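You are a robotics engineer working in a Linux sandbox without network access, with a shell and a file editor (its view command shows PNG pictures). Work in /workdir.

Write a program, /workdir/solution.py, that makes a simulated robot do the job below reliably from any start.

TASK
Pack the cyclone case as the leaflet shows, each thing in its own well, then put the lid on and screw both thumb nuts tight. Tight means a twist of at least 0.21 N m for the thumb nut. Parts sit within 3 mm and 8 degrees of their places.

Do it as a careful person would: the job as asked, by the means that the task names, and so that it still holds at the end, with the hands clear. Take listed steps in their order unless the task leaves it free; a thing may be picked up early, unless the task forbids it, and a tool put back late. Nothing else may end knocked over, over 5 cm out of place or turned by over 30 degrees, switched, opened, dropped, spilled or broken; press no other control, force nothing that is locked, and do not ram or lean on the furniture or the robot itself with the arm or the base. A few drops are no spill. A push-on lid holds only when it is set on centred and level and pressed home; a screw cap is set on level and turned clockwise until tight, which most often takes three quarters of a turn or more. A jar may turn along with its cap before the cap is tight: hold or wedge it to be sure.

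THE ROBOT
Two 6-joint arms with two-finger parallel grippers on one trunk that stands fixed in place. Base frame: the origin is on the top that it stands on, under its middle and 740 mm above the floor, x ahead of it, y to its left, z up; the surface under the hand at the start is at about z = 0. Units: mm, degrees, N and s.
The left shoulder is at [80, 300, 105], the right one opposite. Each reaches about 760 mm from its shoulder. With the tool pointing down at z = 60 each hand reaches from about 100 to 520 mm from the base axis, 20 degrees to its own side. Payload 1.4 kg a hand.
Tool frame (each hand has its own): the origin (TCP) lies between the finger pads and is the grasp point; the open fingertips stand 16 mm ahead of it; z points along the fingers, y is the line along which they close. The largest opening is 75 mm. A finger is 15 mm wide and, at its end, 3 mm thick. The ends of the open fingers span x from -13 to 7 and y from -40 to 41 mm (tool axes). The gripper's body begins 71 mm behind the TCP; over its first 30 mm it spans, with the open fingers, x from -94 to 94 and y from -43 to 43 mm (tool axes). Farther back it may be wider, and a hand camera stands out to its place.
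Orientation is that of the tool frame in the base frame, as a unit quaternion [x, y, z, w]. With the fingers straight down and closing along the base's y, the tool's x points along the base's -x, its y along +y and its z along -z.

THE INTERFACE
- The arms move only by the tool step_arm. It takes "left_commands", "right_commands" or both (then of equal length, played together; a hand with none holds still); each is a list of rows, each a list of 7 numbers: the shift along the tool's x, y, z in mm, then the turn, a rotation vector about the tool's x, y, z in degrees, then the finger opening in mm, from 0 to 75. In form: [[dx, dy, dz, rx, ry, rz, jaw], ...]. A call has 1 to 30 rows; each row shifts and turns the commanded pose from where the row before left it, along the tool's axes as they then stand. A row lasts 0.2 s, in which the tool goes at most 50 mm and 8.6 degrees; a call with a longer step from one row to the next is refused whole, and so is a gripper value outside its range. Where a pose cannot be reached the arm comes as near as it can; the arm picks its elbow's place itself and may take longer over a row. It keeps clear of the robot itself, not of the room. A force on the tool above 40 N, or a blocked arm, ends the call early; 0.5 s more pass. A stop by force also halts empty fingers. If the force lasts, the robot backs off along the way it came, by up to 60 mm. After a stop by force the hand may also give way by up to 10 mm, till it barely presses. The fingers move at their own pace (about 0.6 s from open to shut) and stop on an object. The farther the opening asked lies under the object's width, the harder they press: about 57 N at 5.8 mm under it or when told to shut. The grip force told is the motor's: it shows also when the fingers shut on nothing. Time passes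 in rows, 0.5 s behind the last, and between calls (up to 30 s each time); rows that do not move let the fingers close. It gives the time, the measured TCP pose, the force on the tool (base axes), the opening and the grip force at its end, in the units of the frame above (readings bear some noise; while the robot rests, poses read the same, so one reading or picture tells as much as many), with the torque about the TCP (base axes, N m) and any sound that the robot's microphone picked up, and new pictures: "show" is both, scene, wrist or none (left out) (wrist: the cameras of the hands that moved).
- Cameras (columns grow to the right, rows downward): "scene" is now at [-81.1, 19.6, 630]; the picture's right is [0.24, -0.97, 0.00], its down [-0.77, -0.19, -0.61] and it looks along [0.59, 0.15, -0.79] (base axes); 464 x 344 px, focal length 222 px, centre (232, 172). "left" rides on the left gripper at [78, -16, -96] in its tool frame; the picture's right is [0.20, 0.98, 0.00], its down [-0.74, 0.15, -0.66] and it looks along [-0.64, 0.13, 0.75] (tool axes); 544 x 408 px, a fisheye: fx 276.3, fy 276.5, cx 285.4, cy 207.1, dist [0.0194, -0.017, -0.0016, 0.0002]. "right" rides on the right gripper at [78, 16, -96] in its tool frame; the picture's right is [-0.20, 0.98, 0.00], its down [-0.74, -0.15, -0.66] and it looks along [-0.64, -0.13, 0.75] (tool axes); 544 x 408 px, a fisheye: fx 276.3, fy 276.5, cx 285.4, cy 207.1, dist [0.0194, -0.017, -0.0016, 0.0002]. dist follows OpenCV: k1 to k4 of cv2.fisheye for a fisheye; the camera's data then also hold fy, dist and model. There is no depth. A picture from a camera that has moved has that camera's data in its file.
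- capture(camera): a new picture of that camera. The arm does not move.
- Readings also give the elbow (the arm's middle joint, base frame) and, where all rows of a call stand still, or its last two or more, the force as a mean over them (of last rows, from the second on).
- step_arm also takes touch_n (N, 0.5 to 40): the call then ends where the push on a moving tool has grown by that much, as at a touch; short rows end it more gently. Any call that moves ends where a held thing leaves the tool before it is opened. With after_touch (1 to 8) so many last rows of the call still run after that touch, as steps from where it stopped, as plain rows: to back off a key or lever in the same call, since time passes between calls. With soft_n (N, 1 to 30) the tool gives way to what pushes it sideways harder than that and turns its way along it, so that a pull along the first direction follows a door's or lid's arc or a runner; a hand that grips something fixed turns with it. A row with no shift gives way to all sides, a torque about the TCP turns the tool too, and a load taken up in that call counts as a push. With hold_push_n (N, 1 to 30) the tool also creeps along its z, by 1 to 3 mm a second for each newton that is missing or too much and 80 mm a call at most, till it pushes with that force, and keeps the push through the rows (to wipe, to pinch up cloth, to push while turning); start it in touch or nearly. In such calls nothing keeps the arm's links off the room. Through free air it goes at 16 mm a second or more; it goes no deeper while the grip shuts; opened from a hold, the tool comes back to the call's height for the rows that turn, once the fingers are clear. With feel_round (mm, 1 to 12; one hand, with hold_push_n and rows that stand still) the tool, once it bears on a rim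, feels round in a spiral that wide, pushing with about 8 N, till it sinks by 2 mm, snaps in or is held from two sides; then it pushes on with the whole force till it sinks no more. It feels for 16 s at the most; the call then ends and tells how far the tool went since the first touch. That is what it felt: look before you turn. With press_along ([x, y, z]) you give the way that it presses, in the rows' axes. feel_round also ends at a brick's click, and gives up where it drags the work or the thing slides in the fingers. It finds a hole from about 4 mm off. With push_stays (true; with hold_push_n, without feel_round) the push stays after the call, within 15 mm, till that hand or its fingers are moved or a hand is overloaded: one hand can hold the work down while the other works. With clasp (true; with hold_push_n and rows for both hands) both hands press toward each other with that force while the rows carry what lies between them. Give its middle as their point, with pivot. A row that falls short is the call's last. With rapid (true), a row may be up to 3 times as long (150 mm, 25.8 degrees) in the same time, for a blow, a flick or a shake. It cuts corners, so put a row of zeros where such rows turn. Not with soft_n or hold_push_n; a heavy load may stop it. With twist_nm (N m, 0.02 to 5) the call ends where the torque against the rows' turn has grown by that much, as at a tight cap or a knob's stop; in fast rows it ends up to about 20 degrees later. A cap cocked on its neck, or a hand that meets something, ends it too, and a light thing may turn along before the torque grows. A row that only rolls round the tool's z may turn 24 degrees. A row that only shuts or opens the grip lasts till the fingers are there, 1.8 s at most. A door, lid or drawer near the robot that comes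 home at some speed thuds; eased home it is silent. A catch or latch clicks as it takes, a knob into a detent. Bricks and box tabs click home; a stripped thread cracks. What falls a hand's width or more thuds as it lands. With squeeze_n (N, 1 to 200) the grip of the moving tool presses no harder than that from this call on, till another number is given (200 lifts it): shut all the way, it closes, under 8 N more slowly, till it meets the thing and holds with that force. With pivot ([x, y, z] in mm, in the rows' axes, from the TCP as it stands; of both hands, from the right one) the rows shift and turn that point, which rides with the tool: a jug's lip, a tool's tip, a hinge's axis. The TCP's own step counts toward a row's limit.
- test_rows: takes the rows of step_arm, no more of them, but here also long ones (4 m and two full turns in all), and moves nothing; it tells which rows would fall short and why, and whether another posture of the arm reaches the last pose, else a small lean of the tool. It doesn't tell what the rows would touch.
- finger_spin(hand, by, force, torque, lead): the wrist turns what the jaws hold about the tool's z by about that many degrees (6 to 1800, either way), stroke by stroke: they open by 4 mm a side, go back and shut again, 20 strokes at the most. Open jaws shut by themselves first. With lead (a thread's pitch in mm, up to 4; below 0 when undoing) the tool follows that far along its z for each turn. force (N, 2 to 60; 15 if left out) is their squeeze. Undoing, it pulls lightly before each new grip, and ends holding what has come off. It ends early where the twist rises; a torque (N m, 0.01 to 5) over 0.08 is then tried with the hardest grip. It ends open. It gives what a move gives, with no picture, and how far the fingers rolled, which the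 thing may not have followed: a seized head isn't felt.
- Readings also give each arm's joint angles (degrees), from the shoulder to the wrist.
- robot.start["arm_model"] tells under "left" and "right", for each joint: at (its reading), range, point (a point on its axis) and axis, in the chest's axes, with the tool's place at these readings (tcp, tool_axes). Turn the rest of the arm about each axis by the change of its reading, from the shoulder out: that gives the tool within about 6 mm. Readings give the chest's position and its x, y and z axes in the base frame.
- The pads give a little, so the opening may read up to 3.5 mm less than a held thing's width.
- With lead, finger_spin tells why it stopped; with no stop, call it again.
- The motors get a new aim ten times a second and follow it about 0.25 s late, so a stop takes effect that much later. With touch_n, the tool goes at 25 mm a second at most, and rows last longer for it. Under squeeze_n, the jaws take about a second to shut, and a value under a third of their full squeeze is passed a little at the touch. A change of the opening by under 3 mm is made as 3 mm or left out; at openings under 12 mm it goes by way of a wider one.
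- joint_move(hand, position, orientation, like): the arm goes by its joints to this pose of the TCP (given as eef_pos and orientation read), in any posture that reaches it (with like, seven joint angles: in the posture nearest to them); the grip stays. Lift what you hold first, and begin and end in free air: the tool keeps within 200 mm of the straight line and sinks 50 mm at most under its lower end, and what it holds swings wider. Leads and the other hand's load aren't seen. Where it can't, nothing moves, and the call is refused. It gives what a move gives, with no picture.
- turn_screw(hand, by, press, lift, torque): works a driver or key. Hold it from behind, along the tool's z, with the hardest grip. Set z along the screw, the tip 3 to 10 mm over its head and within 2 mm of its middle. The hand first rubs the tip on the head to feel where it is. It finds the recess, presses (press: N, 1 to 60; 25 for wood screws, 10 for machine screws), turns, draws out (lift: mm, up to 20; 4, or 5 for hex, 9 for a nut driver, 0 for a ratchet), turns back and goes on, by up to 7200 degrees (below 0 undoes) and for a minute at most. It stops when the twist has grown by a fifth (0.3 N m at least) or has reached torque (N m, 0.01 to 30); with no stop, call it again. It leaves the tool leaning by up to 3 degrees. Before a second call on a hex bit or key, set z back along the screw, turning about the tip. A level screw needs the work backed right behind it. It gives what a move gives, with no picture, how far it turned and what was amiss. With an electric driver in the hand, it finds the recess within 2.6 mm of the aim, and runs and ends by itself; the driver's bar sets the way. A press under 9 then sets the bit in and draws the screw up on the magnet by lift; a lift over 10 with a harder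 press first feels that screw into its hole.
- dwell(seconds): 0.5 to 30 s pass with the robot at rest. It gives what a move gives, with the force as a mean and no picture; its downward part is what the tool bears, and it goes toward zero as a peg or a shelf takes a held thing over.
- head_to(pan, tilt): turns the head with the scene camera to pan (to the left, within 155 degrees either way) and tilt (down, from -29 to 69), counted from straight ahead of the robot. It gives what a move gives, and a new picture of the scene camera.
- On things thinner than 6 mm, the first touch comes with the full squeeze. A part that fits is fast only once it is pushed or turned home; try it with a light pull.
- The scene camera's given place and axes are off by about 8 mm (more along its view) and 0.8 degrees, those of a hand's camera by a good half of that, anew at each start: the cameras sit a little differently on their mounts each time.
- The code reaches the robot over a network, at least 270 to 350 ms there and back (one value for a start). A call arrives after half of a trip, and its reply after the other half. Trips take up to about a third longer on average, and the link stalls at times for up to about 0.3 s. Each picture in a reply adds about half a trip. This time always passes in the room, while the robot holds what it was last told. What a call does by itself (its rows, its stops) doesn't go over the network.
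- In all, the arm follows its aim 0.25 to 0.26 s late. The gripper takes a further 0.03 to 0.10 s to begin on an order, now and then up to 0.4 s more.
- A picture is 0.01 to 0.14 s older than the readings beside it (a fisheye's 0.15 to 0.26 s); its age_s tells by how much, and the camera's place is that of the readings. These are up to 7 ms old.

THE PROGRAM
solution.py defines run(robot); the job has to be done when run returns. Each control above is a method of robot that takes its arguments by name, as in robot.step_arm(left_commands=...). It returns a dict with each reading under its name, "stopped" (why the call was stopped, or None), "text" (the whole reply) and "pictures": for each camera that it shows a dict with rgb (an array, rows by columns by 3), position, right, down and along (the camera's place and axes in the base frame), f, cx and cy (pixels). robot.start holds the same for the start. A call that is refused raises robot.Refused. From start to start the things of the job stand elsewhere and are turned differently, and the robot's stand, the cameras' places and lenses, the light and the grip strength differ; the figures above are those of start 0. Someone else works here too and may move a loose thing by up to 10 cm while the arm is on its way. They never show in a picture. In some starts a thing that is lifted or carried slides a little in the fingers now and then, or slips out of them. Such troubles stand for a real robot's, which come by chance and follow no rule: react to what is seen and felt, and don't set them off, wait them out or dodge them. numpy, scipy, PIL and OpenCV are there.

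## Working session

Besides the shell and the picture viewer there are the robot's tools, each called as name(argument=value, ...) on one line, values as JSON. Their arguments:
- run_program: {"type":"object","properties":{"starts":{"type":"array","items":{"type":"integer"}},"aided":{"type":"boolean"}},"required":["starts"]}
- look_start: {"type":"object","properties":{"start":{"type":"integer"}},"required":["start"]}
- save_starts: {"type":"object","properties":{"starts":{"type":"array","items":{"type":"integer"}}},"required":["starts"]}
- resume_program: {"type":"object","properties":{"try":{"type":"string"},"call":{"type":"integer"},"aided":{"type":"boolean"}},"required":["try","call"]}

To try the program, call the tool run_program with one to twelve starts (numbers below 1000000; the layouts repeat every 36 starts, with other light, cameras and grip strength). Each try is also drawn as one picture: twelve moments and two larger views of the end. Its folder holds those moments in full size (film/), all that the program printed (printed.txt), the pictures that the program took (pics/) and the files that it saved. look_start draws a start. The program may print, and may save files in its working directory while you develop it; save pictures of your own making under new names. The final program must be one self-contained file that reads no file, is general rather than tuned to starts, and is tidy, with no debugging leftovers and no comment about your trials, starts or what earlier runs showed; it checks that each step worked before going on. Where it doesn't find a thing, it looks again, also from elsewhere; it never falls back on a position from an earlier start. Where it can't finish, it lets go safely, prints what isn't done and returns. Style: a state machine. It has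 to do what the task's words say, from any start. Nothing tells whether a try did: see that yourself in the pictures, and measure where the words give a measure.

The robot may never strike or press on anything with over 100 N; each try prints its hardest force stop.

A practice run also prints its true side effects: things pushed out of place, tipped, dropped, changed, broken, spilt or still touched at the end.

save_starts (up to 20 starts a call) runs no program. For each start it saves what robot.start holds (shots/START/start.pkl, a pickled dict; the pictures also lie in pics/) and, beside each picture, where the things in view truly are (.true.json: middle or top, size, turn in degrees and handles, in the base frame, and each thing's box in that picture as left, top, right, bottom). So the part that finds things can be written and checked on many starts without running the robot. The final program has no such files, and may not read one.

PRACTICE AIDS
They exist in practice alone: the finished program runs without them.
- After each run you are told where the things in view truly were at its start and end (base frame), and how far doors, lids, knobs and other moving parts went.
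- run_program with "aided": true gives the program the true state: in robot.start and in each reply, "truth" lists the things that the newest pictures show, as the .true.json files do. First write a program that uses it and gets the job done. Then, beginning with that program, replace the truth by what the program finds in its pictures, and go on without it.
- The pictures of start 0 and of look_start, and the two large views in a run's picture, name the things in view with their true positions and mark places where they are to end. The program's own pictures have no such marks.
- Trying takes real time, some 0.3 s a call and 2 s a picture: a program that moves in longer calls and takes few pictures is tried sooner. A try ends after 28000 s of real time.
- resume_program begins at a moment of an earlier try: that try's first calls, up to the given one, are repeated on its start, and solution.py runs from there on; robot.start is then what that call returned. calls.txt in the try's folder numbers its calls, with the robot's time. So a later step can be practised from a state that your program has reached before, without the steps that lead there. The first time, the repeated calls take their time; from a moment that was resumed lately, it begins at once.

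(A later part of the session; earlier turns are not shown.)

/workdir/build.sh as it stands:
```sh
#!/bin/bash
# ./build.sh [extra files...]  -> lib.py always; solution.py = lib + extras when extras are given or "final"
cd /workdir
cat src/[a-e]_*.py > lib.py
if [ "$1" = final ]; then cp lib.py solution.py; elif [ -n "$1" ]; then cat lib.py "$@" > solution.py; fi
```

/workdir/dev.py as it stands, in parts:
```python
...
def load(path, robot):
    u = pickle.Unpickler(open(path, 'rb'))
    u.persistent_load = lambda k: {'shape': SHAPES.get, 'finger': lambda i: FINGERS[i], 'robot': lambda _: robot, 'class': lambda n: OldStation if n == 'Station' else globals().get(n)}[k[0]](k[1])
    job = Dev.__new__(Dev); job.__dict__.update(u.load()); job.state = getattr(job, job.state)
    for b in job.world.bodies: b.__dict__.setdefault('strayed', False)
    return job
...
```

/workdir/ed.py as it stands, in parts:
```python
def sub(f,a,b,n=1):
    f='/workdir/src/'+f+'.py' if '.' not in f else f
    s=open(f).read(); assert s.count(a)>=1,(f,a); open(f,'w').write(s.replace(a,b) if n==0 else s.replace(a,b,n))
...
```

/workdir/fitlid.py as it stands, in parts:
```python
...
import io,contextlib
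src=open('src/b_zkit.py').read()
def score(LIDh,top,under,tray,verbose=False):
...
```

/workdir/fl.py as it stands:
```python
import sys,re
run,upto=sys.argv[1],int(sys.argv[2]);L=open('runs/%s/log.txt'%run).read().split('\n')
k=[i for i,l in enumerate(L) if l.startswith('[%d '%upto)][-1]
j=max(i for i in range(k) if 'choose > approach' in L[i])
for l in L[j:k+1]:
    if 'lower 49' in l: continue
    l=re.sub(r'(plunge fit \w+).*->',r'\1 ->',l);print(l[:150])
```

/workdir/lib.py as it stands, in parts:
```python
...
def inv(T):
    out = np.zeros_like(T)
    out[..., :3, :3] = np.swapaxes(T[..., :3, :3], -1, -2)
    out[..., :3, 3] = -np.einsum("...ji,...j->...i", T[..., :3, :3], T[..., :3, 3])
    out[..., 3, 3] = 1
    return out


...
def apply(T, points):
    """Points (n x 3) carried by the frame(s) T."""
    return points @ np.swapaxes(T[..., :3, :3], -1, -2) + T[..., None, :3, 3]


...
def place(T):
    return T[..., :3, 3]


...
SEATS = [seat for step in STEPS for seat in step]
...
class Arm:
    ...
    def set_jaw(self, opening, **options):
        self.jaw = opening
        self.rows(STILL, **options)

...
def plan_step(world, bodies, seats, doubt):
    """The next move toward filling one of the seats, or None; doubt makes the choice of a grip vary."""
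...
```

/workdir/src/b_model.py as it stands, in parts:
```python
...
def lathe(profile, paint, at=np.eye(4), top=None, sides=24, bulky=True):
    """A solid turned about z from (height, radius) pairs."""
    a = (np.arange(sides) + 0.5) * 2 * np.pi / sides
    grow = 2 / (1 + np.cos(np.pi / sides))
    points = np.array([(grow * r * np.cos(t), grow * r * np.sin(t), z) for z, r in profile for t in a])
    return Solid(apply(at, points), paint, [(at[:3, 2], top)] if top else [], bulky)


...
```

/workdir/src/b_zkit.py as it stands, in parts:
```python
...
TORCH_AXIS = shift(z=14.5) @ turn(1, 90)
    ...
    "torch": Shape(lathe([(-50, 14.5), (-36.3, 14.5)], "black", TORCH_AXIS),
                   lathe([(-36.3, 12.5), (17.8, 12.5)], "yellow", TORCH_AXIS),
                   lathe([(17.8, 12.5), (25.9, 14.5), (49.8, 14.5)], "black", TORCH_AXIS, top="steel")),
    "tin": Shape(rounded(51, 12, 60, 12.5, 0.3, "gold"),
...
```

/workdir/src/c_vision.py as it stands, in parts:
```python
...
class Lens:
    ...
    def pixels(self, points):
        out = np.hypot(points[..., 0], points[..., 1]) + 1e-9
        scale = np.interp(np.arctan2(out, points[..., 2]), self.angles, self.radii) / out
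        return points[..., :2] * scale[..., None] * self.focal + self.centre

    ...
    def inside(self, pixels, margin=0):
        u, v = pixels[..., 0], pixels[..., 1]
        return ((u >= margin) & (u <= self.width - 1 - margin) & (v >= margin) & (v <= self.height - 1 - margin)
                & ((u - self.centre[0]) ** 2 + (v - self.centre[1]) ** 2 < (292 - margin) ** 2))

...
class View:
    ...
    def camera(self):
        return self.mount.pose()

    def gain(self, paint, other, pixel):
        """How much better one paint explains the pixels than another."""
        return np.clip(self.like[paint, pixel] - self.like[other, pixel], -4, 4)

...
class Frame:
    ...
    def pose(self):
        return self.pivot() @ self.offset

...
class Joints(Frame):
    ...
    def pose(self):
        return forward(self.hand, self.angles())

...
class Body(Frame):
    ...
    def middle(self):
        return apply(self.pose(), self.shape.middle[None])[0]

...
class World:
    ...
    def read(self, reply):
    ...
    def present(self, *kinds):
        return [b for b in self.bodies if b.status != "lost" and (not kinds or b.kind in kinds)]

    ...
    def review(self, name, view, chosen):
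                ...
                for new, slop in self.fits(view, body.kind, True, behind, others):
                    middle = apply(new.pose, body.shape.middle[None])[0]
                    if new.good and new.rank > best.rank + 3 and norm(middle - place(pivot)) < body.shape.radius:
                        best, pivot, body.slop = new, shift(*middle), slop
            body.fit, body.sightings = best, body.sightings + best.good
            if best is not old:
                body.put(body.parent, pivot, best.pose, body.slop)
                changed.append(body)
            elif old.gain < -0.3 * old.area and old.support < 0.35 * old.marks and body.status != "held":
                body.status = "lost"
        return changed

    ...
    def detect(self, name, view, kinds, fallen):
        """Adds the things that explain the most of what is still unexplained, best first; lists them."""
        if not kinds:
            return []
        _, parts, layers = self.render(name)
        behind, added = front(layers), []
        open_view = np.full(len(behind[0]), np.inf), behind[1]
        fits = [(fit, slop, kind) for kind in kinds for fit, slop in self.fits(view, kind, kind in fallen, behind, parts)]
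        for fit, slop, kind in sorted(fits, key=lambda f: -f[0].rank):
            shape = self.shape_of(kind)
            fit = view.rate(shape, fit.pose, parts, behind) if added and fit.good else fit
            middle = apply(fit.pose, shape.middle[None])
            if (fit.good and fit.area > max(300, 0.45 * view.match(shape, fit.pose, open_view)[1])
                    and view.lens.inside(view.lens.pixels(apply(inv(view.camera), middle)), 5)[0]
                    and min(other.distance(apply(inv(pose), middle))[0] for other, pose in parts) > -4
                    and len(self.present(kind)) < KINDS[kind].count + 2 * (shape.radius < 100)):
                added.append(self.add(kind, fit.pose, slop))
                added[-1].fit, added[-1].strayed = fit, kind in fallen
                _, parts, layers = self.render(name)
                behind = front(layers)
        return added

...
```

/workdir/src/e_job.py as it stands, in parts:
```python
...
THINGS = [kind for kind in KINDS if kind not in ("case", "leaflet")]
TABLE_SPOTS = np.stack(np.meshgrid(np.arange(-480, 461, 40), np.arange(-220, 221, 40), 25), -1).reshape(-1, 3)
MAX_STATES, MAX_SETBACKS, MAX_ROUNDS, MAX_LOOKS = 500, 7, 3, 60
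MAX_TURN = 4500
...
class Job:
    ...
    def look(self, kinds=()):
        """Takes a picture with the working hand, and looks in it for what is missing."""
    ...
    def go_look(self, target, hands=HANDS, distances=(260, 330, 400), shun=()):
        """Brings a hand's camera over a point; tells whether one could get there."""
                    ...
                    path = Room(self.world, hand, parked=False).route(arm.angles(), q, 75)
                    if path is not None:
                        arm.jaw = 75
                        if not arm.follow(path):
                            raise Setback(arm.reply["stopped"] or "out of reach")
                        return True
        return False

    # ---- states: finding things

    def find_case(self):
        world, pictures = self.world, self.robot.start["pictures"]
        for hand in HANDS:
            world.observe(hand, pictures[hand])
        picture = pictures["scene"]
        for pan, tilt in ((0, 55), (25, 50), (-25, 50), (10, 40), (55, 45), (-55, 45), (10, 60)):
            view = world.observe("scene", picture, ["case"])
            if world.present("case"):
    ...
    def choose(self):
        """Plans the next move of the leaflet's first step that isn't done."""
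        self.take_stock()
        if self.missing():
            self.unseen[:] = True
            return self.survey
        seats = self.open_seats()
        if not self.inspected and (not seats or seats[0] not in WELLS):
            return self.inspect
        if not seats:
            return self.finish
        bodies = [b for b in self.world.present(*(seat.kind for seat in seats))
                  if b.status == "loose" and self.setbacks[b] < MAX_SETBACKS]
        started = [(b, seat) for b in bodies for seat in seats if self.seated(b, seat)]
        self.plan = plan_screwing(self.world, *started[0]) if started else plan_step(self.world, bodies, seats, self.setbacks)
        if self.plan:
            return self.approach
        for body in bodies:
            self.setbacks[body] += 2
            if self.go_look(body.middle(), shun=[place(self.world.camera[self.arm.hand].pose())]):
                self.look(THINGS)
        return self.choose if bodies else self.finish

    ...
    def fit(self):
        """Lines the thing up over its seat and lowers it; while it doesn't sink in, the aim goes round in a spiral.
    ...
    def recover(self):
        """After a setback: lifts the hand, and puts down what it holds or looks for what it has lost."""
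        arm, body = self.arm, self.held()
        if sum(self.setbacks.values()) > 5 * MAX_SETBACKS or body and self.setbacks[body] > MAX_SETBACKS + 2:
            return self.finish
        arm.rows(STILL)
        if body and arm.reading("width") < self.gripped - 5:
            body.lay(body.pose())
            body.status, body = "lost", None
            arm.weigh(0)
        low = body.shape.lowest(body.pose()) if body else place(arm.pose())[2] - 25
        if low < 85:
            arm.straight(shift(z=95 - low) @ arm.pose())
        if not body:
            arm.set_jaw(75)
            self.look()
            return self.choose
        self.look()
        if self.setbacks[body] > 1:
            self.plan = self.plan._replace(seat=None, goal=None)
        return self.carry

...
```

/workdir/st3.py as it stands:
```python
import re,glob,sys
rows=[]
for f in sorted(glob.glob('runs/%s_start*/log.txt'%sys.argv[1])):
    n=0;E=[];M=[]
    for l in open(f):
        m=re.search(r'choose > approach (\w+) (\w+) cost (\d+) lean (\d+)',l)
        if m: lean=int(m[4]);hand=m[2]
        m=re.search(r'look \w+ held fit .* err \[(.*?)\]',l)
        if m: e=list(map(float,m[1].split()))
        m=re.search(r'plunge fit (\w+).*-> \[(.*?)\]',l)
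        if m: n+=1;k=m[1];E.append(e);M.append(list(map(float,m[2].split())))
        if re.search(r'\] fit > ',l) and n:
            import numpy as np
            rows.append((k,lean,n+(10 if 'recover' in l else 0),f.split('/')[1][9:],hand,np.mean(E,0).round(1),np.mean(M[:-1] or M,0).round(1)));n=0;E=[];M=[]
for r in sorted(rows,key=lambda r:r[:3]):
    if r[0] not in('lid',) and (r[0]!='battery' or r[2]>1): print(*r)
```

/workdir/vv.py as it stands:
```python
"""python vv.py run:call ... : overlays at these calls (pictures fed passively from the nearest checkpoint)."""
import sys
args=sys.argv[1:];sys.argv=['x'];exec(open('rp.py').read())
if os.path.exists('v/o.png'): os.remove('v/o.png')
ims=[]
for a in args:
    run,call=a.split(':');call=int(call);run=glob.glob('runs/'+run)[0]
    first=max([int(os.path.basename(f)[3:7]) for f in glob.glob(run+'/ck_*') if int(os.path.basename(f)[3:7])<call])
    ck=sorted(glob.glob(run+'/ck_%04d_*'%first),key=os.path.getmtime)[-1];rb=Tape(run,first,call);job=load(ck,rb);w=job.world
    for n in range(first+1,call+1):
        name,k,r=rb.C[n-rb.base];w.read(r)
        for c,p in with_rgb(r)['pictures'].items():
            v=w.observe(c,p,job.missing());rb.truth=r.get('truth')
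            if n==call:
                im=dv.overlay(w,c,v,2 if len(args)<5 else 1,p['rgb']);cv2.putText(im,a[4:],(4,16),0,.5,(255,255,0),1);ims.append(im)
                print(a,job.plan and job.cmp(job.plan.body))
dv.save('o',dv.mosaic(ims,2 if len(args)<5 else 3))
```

View /workdir/v/o.png

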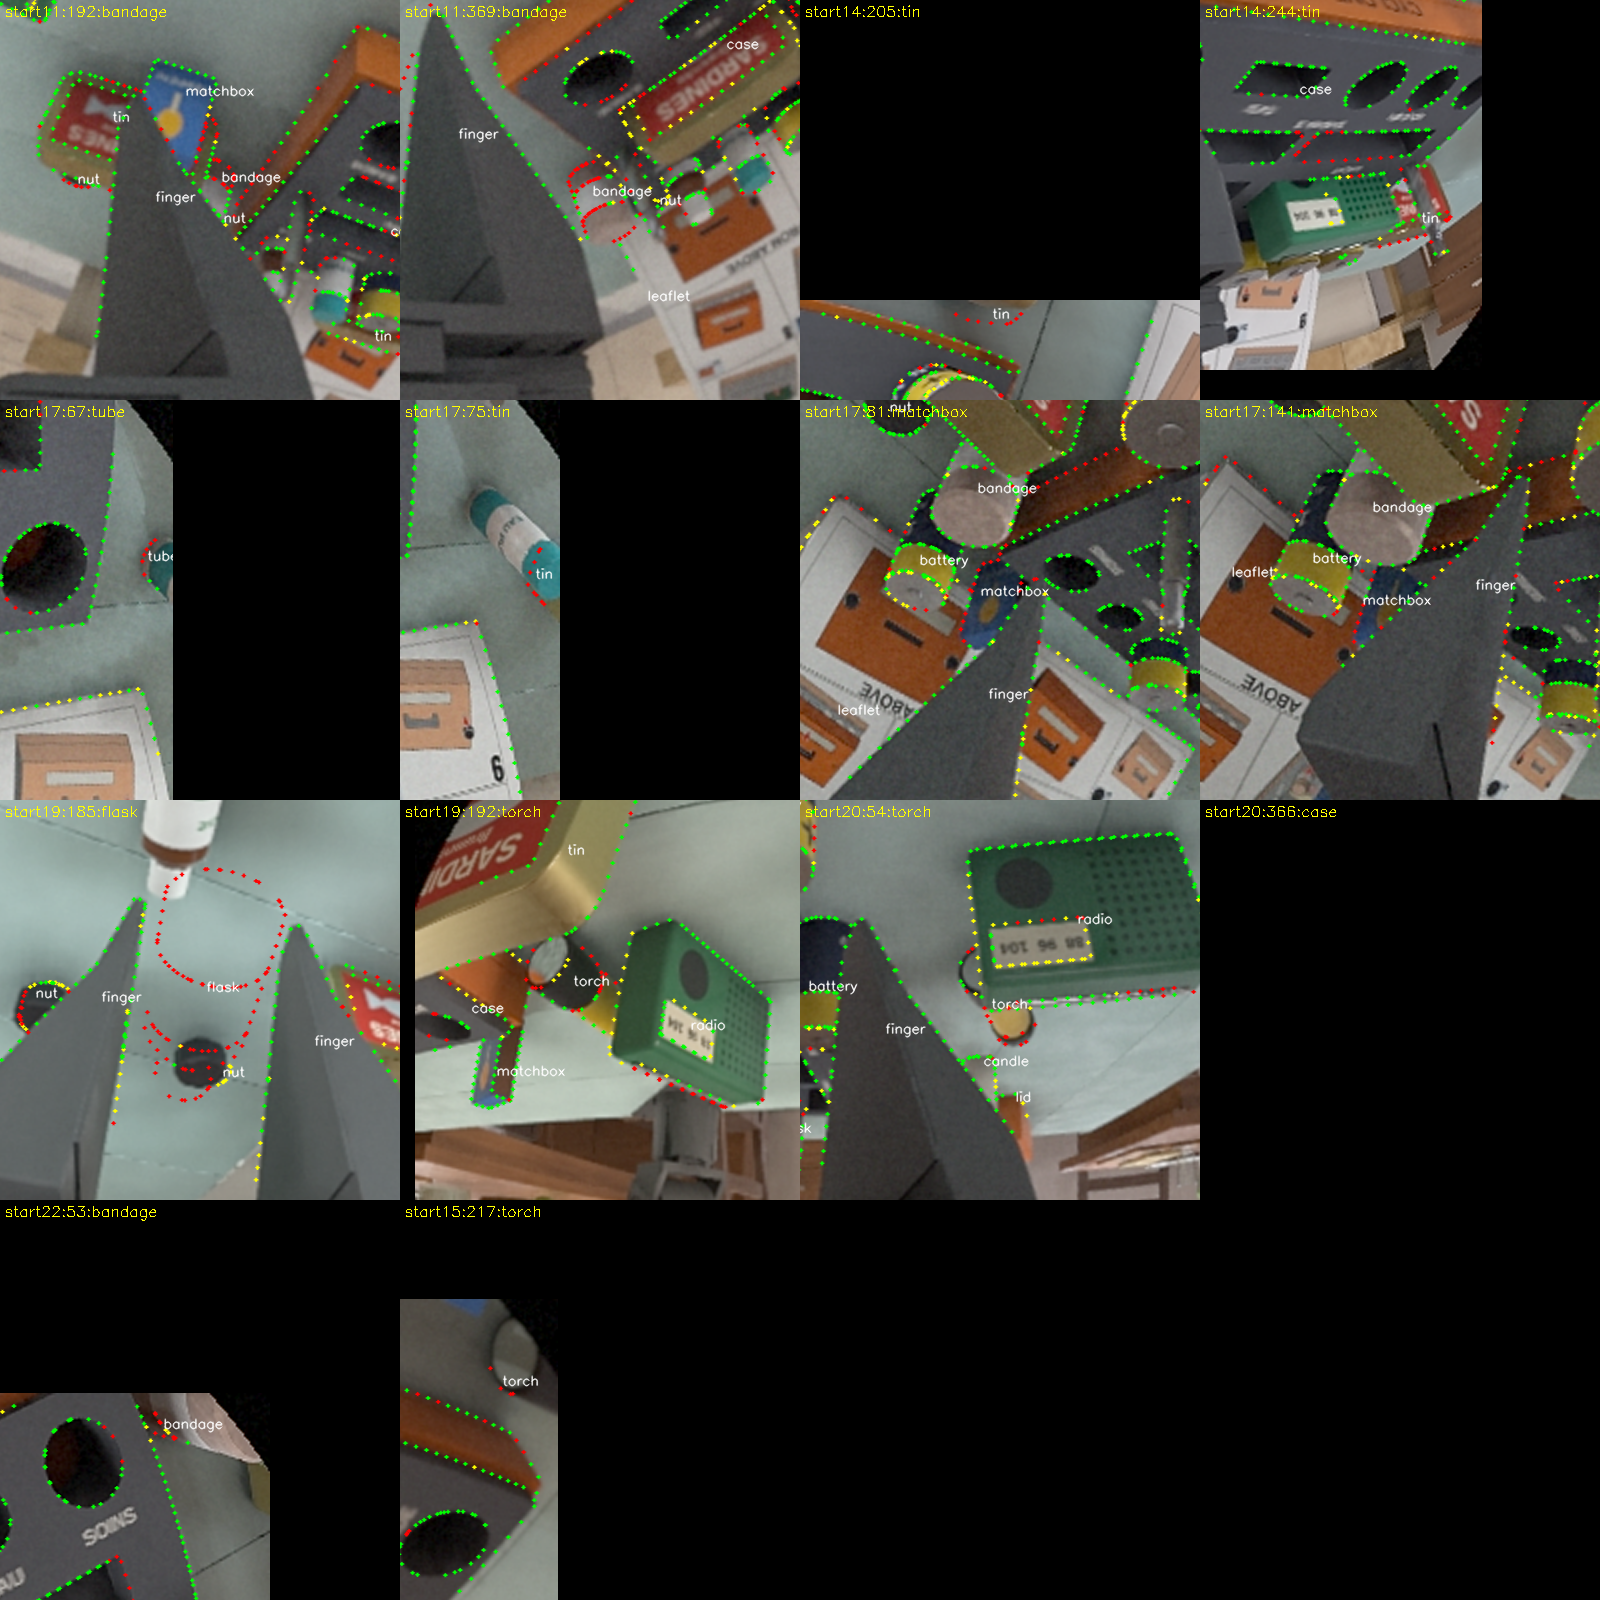

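```bash
cd /workdir; sed -n '/^def lathe/,/^def /p' src/b_model.py | head -30; cat > e.py <<'E'
from ed import *
V='src/c_vision.py';J='src/e_job.py'
sub(V,'''            elif old.gain < -0.3 * old.area and old.support < 0.35 * old.marks and body.status != "held":
''','''            elif (old.gain < -0.3 * old.area - 700 and old.support < 0.35 * old.marks
                  and body.status != "held" and view.shows(body.middle())):
''')
sub(V,'''    def gain(self, paint, other, pixel):''','''    def shows(self, point):
        return self.lens.inside(self.lens.pixels(apply(inv(self.camera), point[None])), 5)[0]

    def gain(self, paint, other, pixel):''')
sub(V,'''                    and view.lens.inside(view.lens.pixels(apply(inv(view.camera), middle)), 5)[0]
                    and min(''','''                    and view.shows(middle[0]) and min(''')
sub('src/b_zkit.py','''                   lathe([(-36.3, 12.5), (17.8, 12.5)], "yellow", TORCH_AXIS),
''','''                   lathe([(-50.05, 12.5), (17.8, 12.5)], "yellow", TORCH_AXIS),
''')
sub(J,'''            arm.set_jaw(75)
            self.look()
            return self.choose
''','''            arm.set_jaw(75)
            self.look()
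            body = self.plan and self.plan.body
            if body and body.status == "loose" and not (body.fit and body.fit.good):
                self.look_again(body)
            return self.choose
''')
sub(J,'''            if self.go_look(body.middle(), shun=[place(self.world.camera[self.arm.hand].pose())]):
                self.look(THINGS)
''','''            self.look_again(body)
''')
sub(J,'''    # ---- states: finding things
''','''    def look_again(self, body):
        """Looks at a thing from another side."""
        if self.go_look(body.middle(), shun=[place(self.world.camera[self.arm.hand].pose())]):
            self.look(THINGS)

    # ---- states: finding things
''')
sub(J,"500, 7, 3, 60","600, 9, 3, 60")
E
python e.py; ./build.sh; python lo.py 029_start20:54:torch 029_start19:192:torch 029_start12:52:battery 029_start14:32:battery; python vv.py 029_start20:57 029_start16:218 029_start16:210 029_start15:309
```

```text
def lathe(profile, paint, at=np.eye(4), top=None, sides=24, bulky=True):
    """A solid turned about z from (height, radius) pairs."""
    a = (np.arange(sides) + 0.5) * 2 * np.pi / sides
    grow = 2 / (1 + np.cos(np.pi / sides))
    points = np.array([(grow * r * np.cos(t), grow * r * np.sin(t), z) for z, r in profile for t in a])
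    return Solid(apply(at, points), paint, [(at[:3, 2], top)] if top else [], bulky)


def rounded(half_x, half_y, height, radius, bevel, paint):
029_start20:54:torch lost d 350 area 553 col -2.68 edges 3/14 [411 220]
029_start19:192:torch lost d 319 area 1202 col -0.95 edges 9/29 [ 92 138]
029_start12:52:battery loose d 151 area 4375 col 2.93 edges 72/93 [252  44]
029_start14:32:battery lost d 169 area 4336 col -2.77 edges 1/101 [284 140]
029_start20:57 battery loose unseen err [0.3 -3.0 -1.8] tilt 0/0
029_start16:218 torch held fit 2.5 45/82 err [0.5 0.2 0.1] tilt 0/1
029_start15:309 torch loose fit 2.4 70/114 err [0.2 0.5 -0.4] tilt 0/0
```

View /workdir/v/o.png

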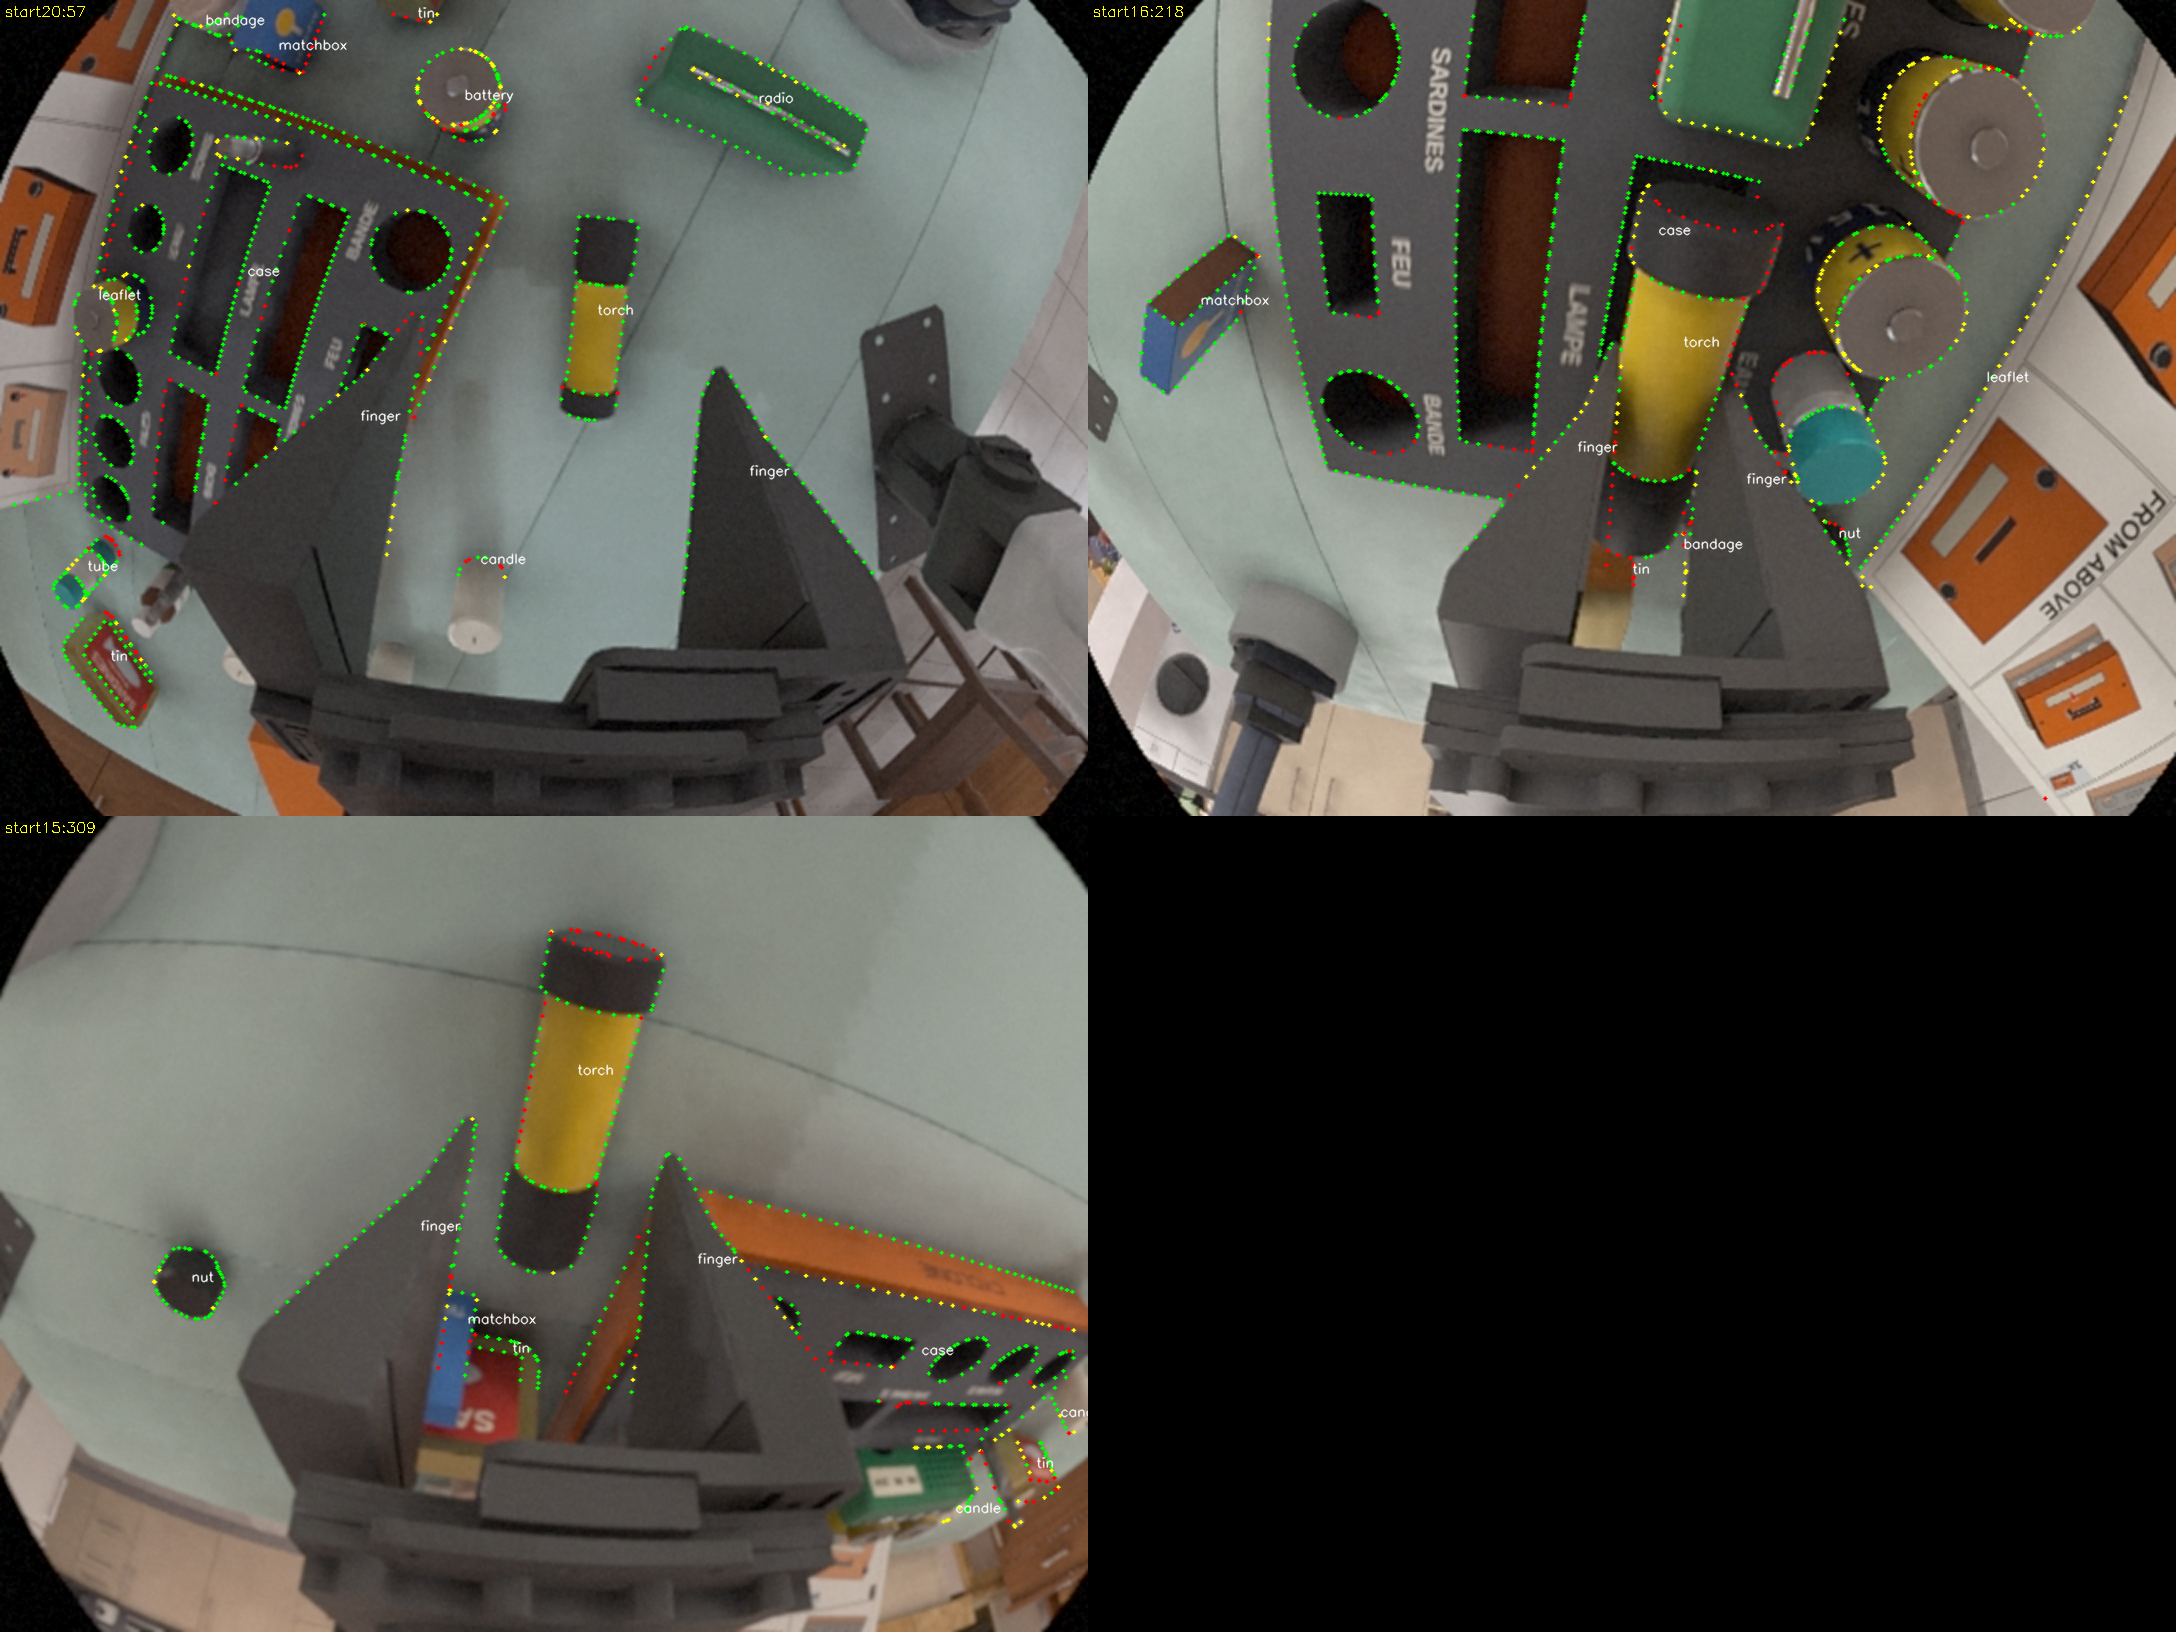

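```bash
cd /workdir; cat > e.py <<'E'
from ed import *
sub('src/b_zkit.py','lathe([(-50.05, 12.5), (17.8, 12.5)]','lathe([(-36.3, 12.5), (17.8, 12.5)]')
E
python e.py; cat > x11.py <<'E'
STOP_AT=lambda j: j.robot.n>1500 or sum(j.setbacks.values())>26
E
cat > x12.py <<'E'
STOP_AT=lambda j: j.robot.n>480 or sum(j.setbacks.values())>8
RESUME=('029_start15',339,'choose')
E
./build.sh spy.py dev.py x12.py; ls runs/029_start15/ck_033*
```

```text
runs/029_start15/ck_0336_recover.pkl
runs/029_start15/ck_0339_choose.pkl
```

resume_program(try="029_start15", call=339, aided=true)

```text
start 15: the program ran to its end; ended at 1060 s after 142 calls; force stops 0; side effects: case matches is still touched; picture: runs/030_start15/film.png
truly, at the start (base frame, mm): cyclone case middle [403.0, 120.0, 51.0], turned -135.0 degrees; large battery middle [241.0, -131.0, 31.0], turned -58.0 degrees; large battery middle [223.0, 4.0, 31.0], turned -135.0 degrees; large battery middle [222.0, 155.0, 31.0], turned -62.0 degrees; large battery middle [233.0, -229.0, 31.0], turned -20.0 degrees; tablet tube middle [699.0, 215.0, 33.0], turned 11.0 degrees; antiseptic flask middle [533.0, 58.0, 33.0], turned 26.0 degrees; pocket radio middle [148.0, 9.0, 31.0], turned -57.0 degrees; pocket torch middle [191.0, 80.0, 15.0], turned -42.0 degrees; flat sardine tin middle [661.0, 276.0, 30.0], turned 31.0 degrees; flat sardine tin middle [265.0, -39.0, 30.0], turned -135.0 degrees; storm candle middle [439.0, 360.0, 29.0], turned -150.0 degrees; storm candle middle [507.0, 284.0, 29.0], turned 89.0 degrees; storm candle middle [588.0, 183.0, 29.0], turned -63.0 degrees; storm matchbox middle [244.0, -18.0, 27.0], turned -135.0 degrees; bandage roll middle [336.0, -53.0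, 27.0], turned 45.0 degrees
truly, at the end (base frame, mm): cyclone case middle [403.0, 120.0, 51.0], turned -135.0 degrees; large battery middle [471.0, 88.0, 43.0], turned -53.0 degrees; large battery middle [439.0, 56.0, 43.0], turned 107.0 degrees; large battery middle [501.0, 119.0, 43.0], turned 102.0 degrees; tablet tube middle [408.0, 26.0, 45.0], turned -11.0 degrees; antiseptic flask middle [378.0, -6.0, 45.0], turned 26.0 degrees; pocket radio middle [459.0, 146.0, 43.0], turned -135.0 degrees; pocket torch middle [379.0, 65.0, 41.0], turned -135.0 degrees; flat sardine tin middle [346.0, 99.0, 42.0], turned 45.0 degrees; flat sardine tin middle [425.0, 178.0, 42.0], turned -135.0 degrees; storm candle middle [428.0, 246.0, 41.0], turned 36.0 degrees; storm candle middle [362.0, 179.0, 41.0], turned -53.0 degrees; storm candle middle [395.0, 213.0, 41.0], turned -21.0 degrees; storm matchbox middle [249.0, -23.0, 121.0], turned -135.0 degrees; bandage roll middle [388.0, -91.0, 18.0], turned 53.0 degrees; orange lid middle [569.0, 503.0, 44.0], turned 151.0 degrees
packed 13 tight dict_values([]) setbacks 3 calls 481
```

```bash
cd /workdir; grep "choose >\|SETB\|+\| -[a-z]" runs/030_start15/log.txt | cut -c1-140 | head -30; cat > e.py <<'E'
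import sys;sys.argv=['x'];exec(open('rp.py').read())
ck=sorted(glob.glob('runs/030_start15/ck_*choose*'))[-1];job=load(ck,None);w=job.world
b=w.present('bandage')[0];t=time.time();p=plan_step(w,[b],[s for s in SEATS if s.kind=='bandage'],Counter());print(ck,p and (p.cost,p.body.kind,p.pick.hand,p.seat,p.goal),time.time()-t)
E
python e.py; ./build.sh spy.py dev.py x11.py
```

```text
[339 756] choose > survey  cpu 0
[343 769]    look  +bandage[390 -91 18]
[345 774] choose > approach tin left cost 17 lean 40 open 65 at [665 276 30] -> (56.0, -25) cpu 1
[367 820] choose > approach tin right cost 60 lean 45 open 74 at [309 -69 12] -> table[125 14 51] cpu 1
[384 860] choose > approach tin left cost 20 lean 55 open 46 at [140 41 51] -> (-56.0, -25) cpu 0
[405 904] choose > approach candle left cost 5 lean 0 open 52 at [442 362 28] -> (-107, -71) cpu 3
[425 946] choose > approach candle left cost 5 lean 0 open 52 at [510 284 28] -> (-13, -71) cpu 2
[444 989] choose > approach candle left cost 9 lean 30 open 52 at [591 183 29] -> (-60, -71) cpu 1
[472 1041] choose > approach matchbox left cost 5 lean 0 open 38 at [246 -17 27] -> (43, -71) cpu 1
runs/030_start15/ck_0472_choose.pkl (np.float64(45.94345370871371), 'bandage', 'right', None, array([[ -0.  ,   1.  ,  -0.  , 140.  ],
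       [ -0.  ,  -0.  ,  -1.  ,  86.2 ],
       [ -1.  ,   0.  ,   0.  ,  17.92],
       [  0.  ,   0.  ,   0.  ,   1.  ]])) 0.8010463714599609
```

```bash
cd /workdir; grep Mem v/mem.txt | awk '{print $3}' | sort -n | tail -2; grep -o "load average: [0-9.]*" v/mem.txt | awk '{print $3}' | sort -n | tail -2; df -h /workdir | tail -1; du -sh runs; python -c "import ast;ast.parse(open('solution.py').read())"; tail -2 solution.py
```

```text
1654
1679
1.57
2.86
/dev/vda        252G   17G   65G  21% /
15G	runs
    except Exception: log(traceback.format_exc()); print(traceback.format_exc()[-600:])
STOP_AT=lambda j: j.robot.n>1500 or sum(j.setbacks.values())>26
```

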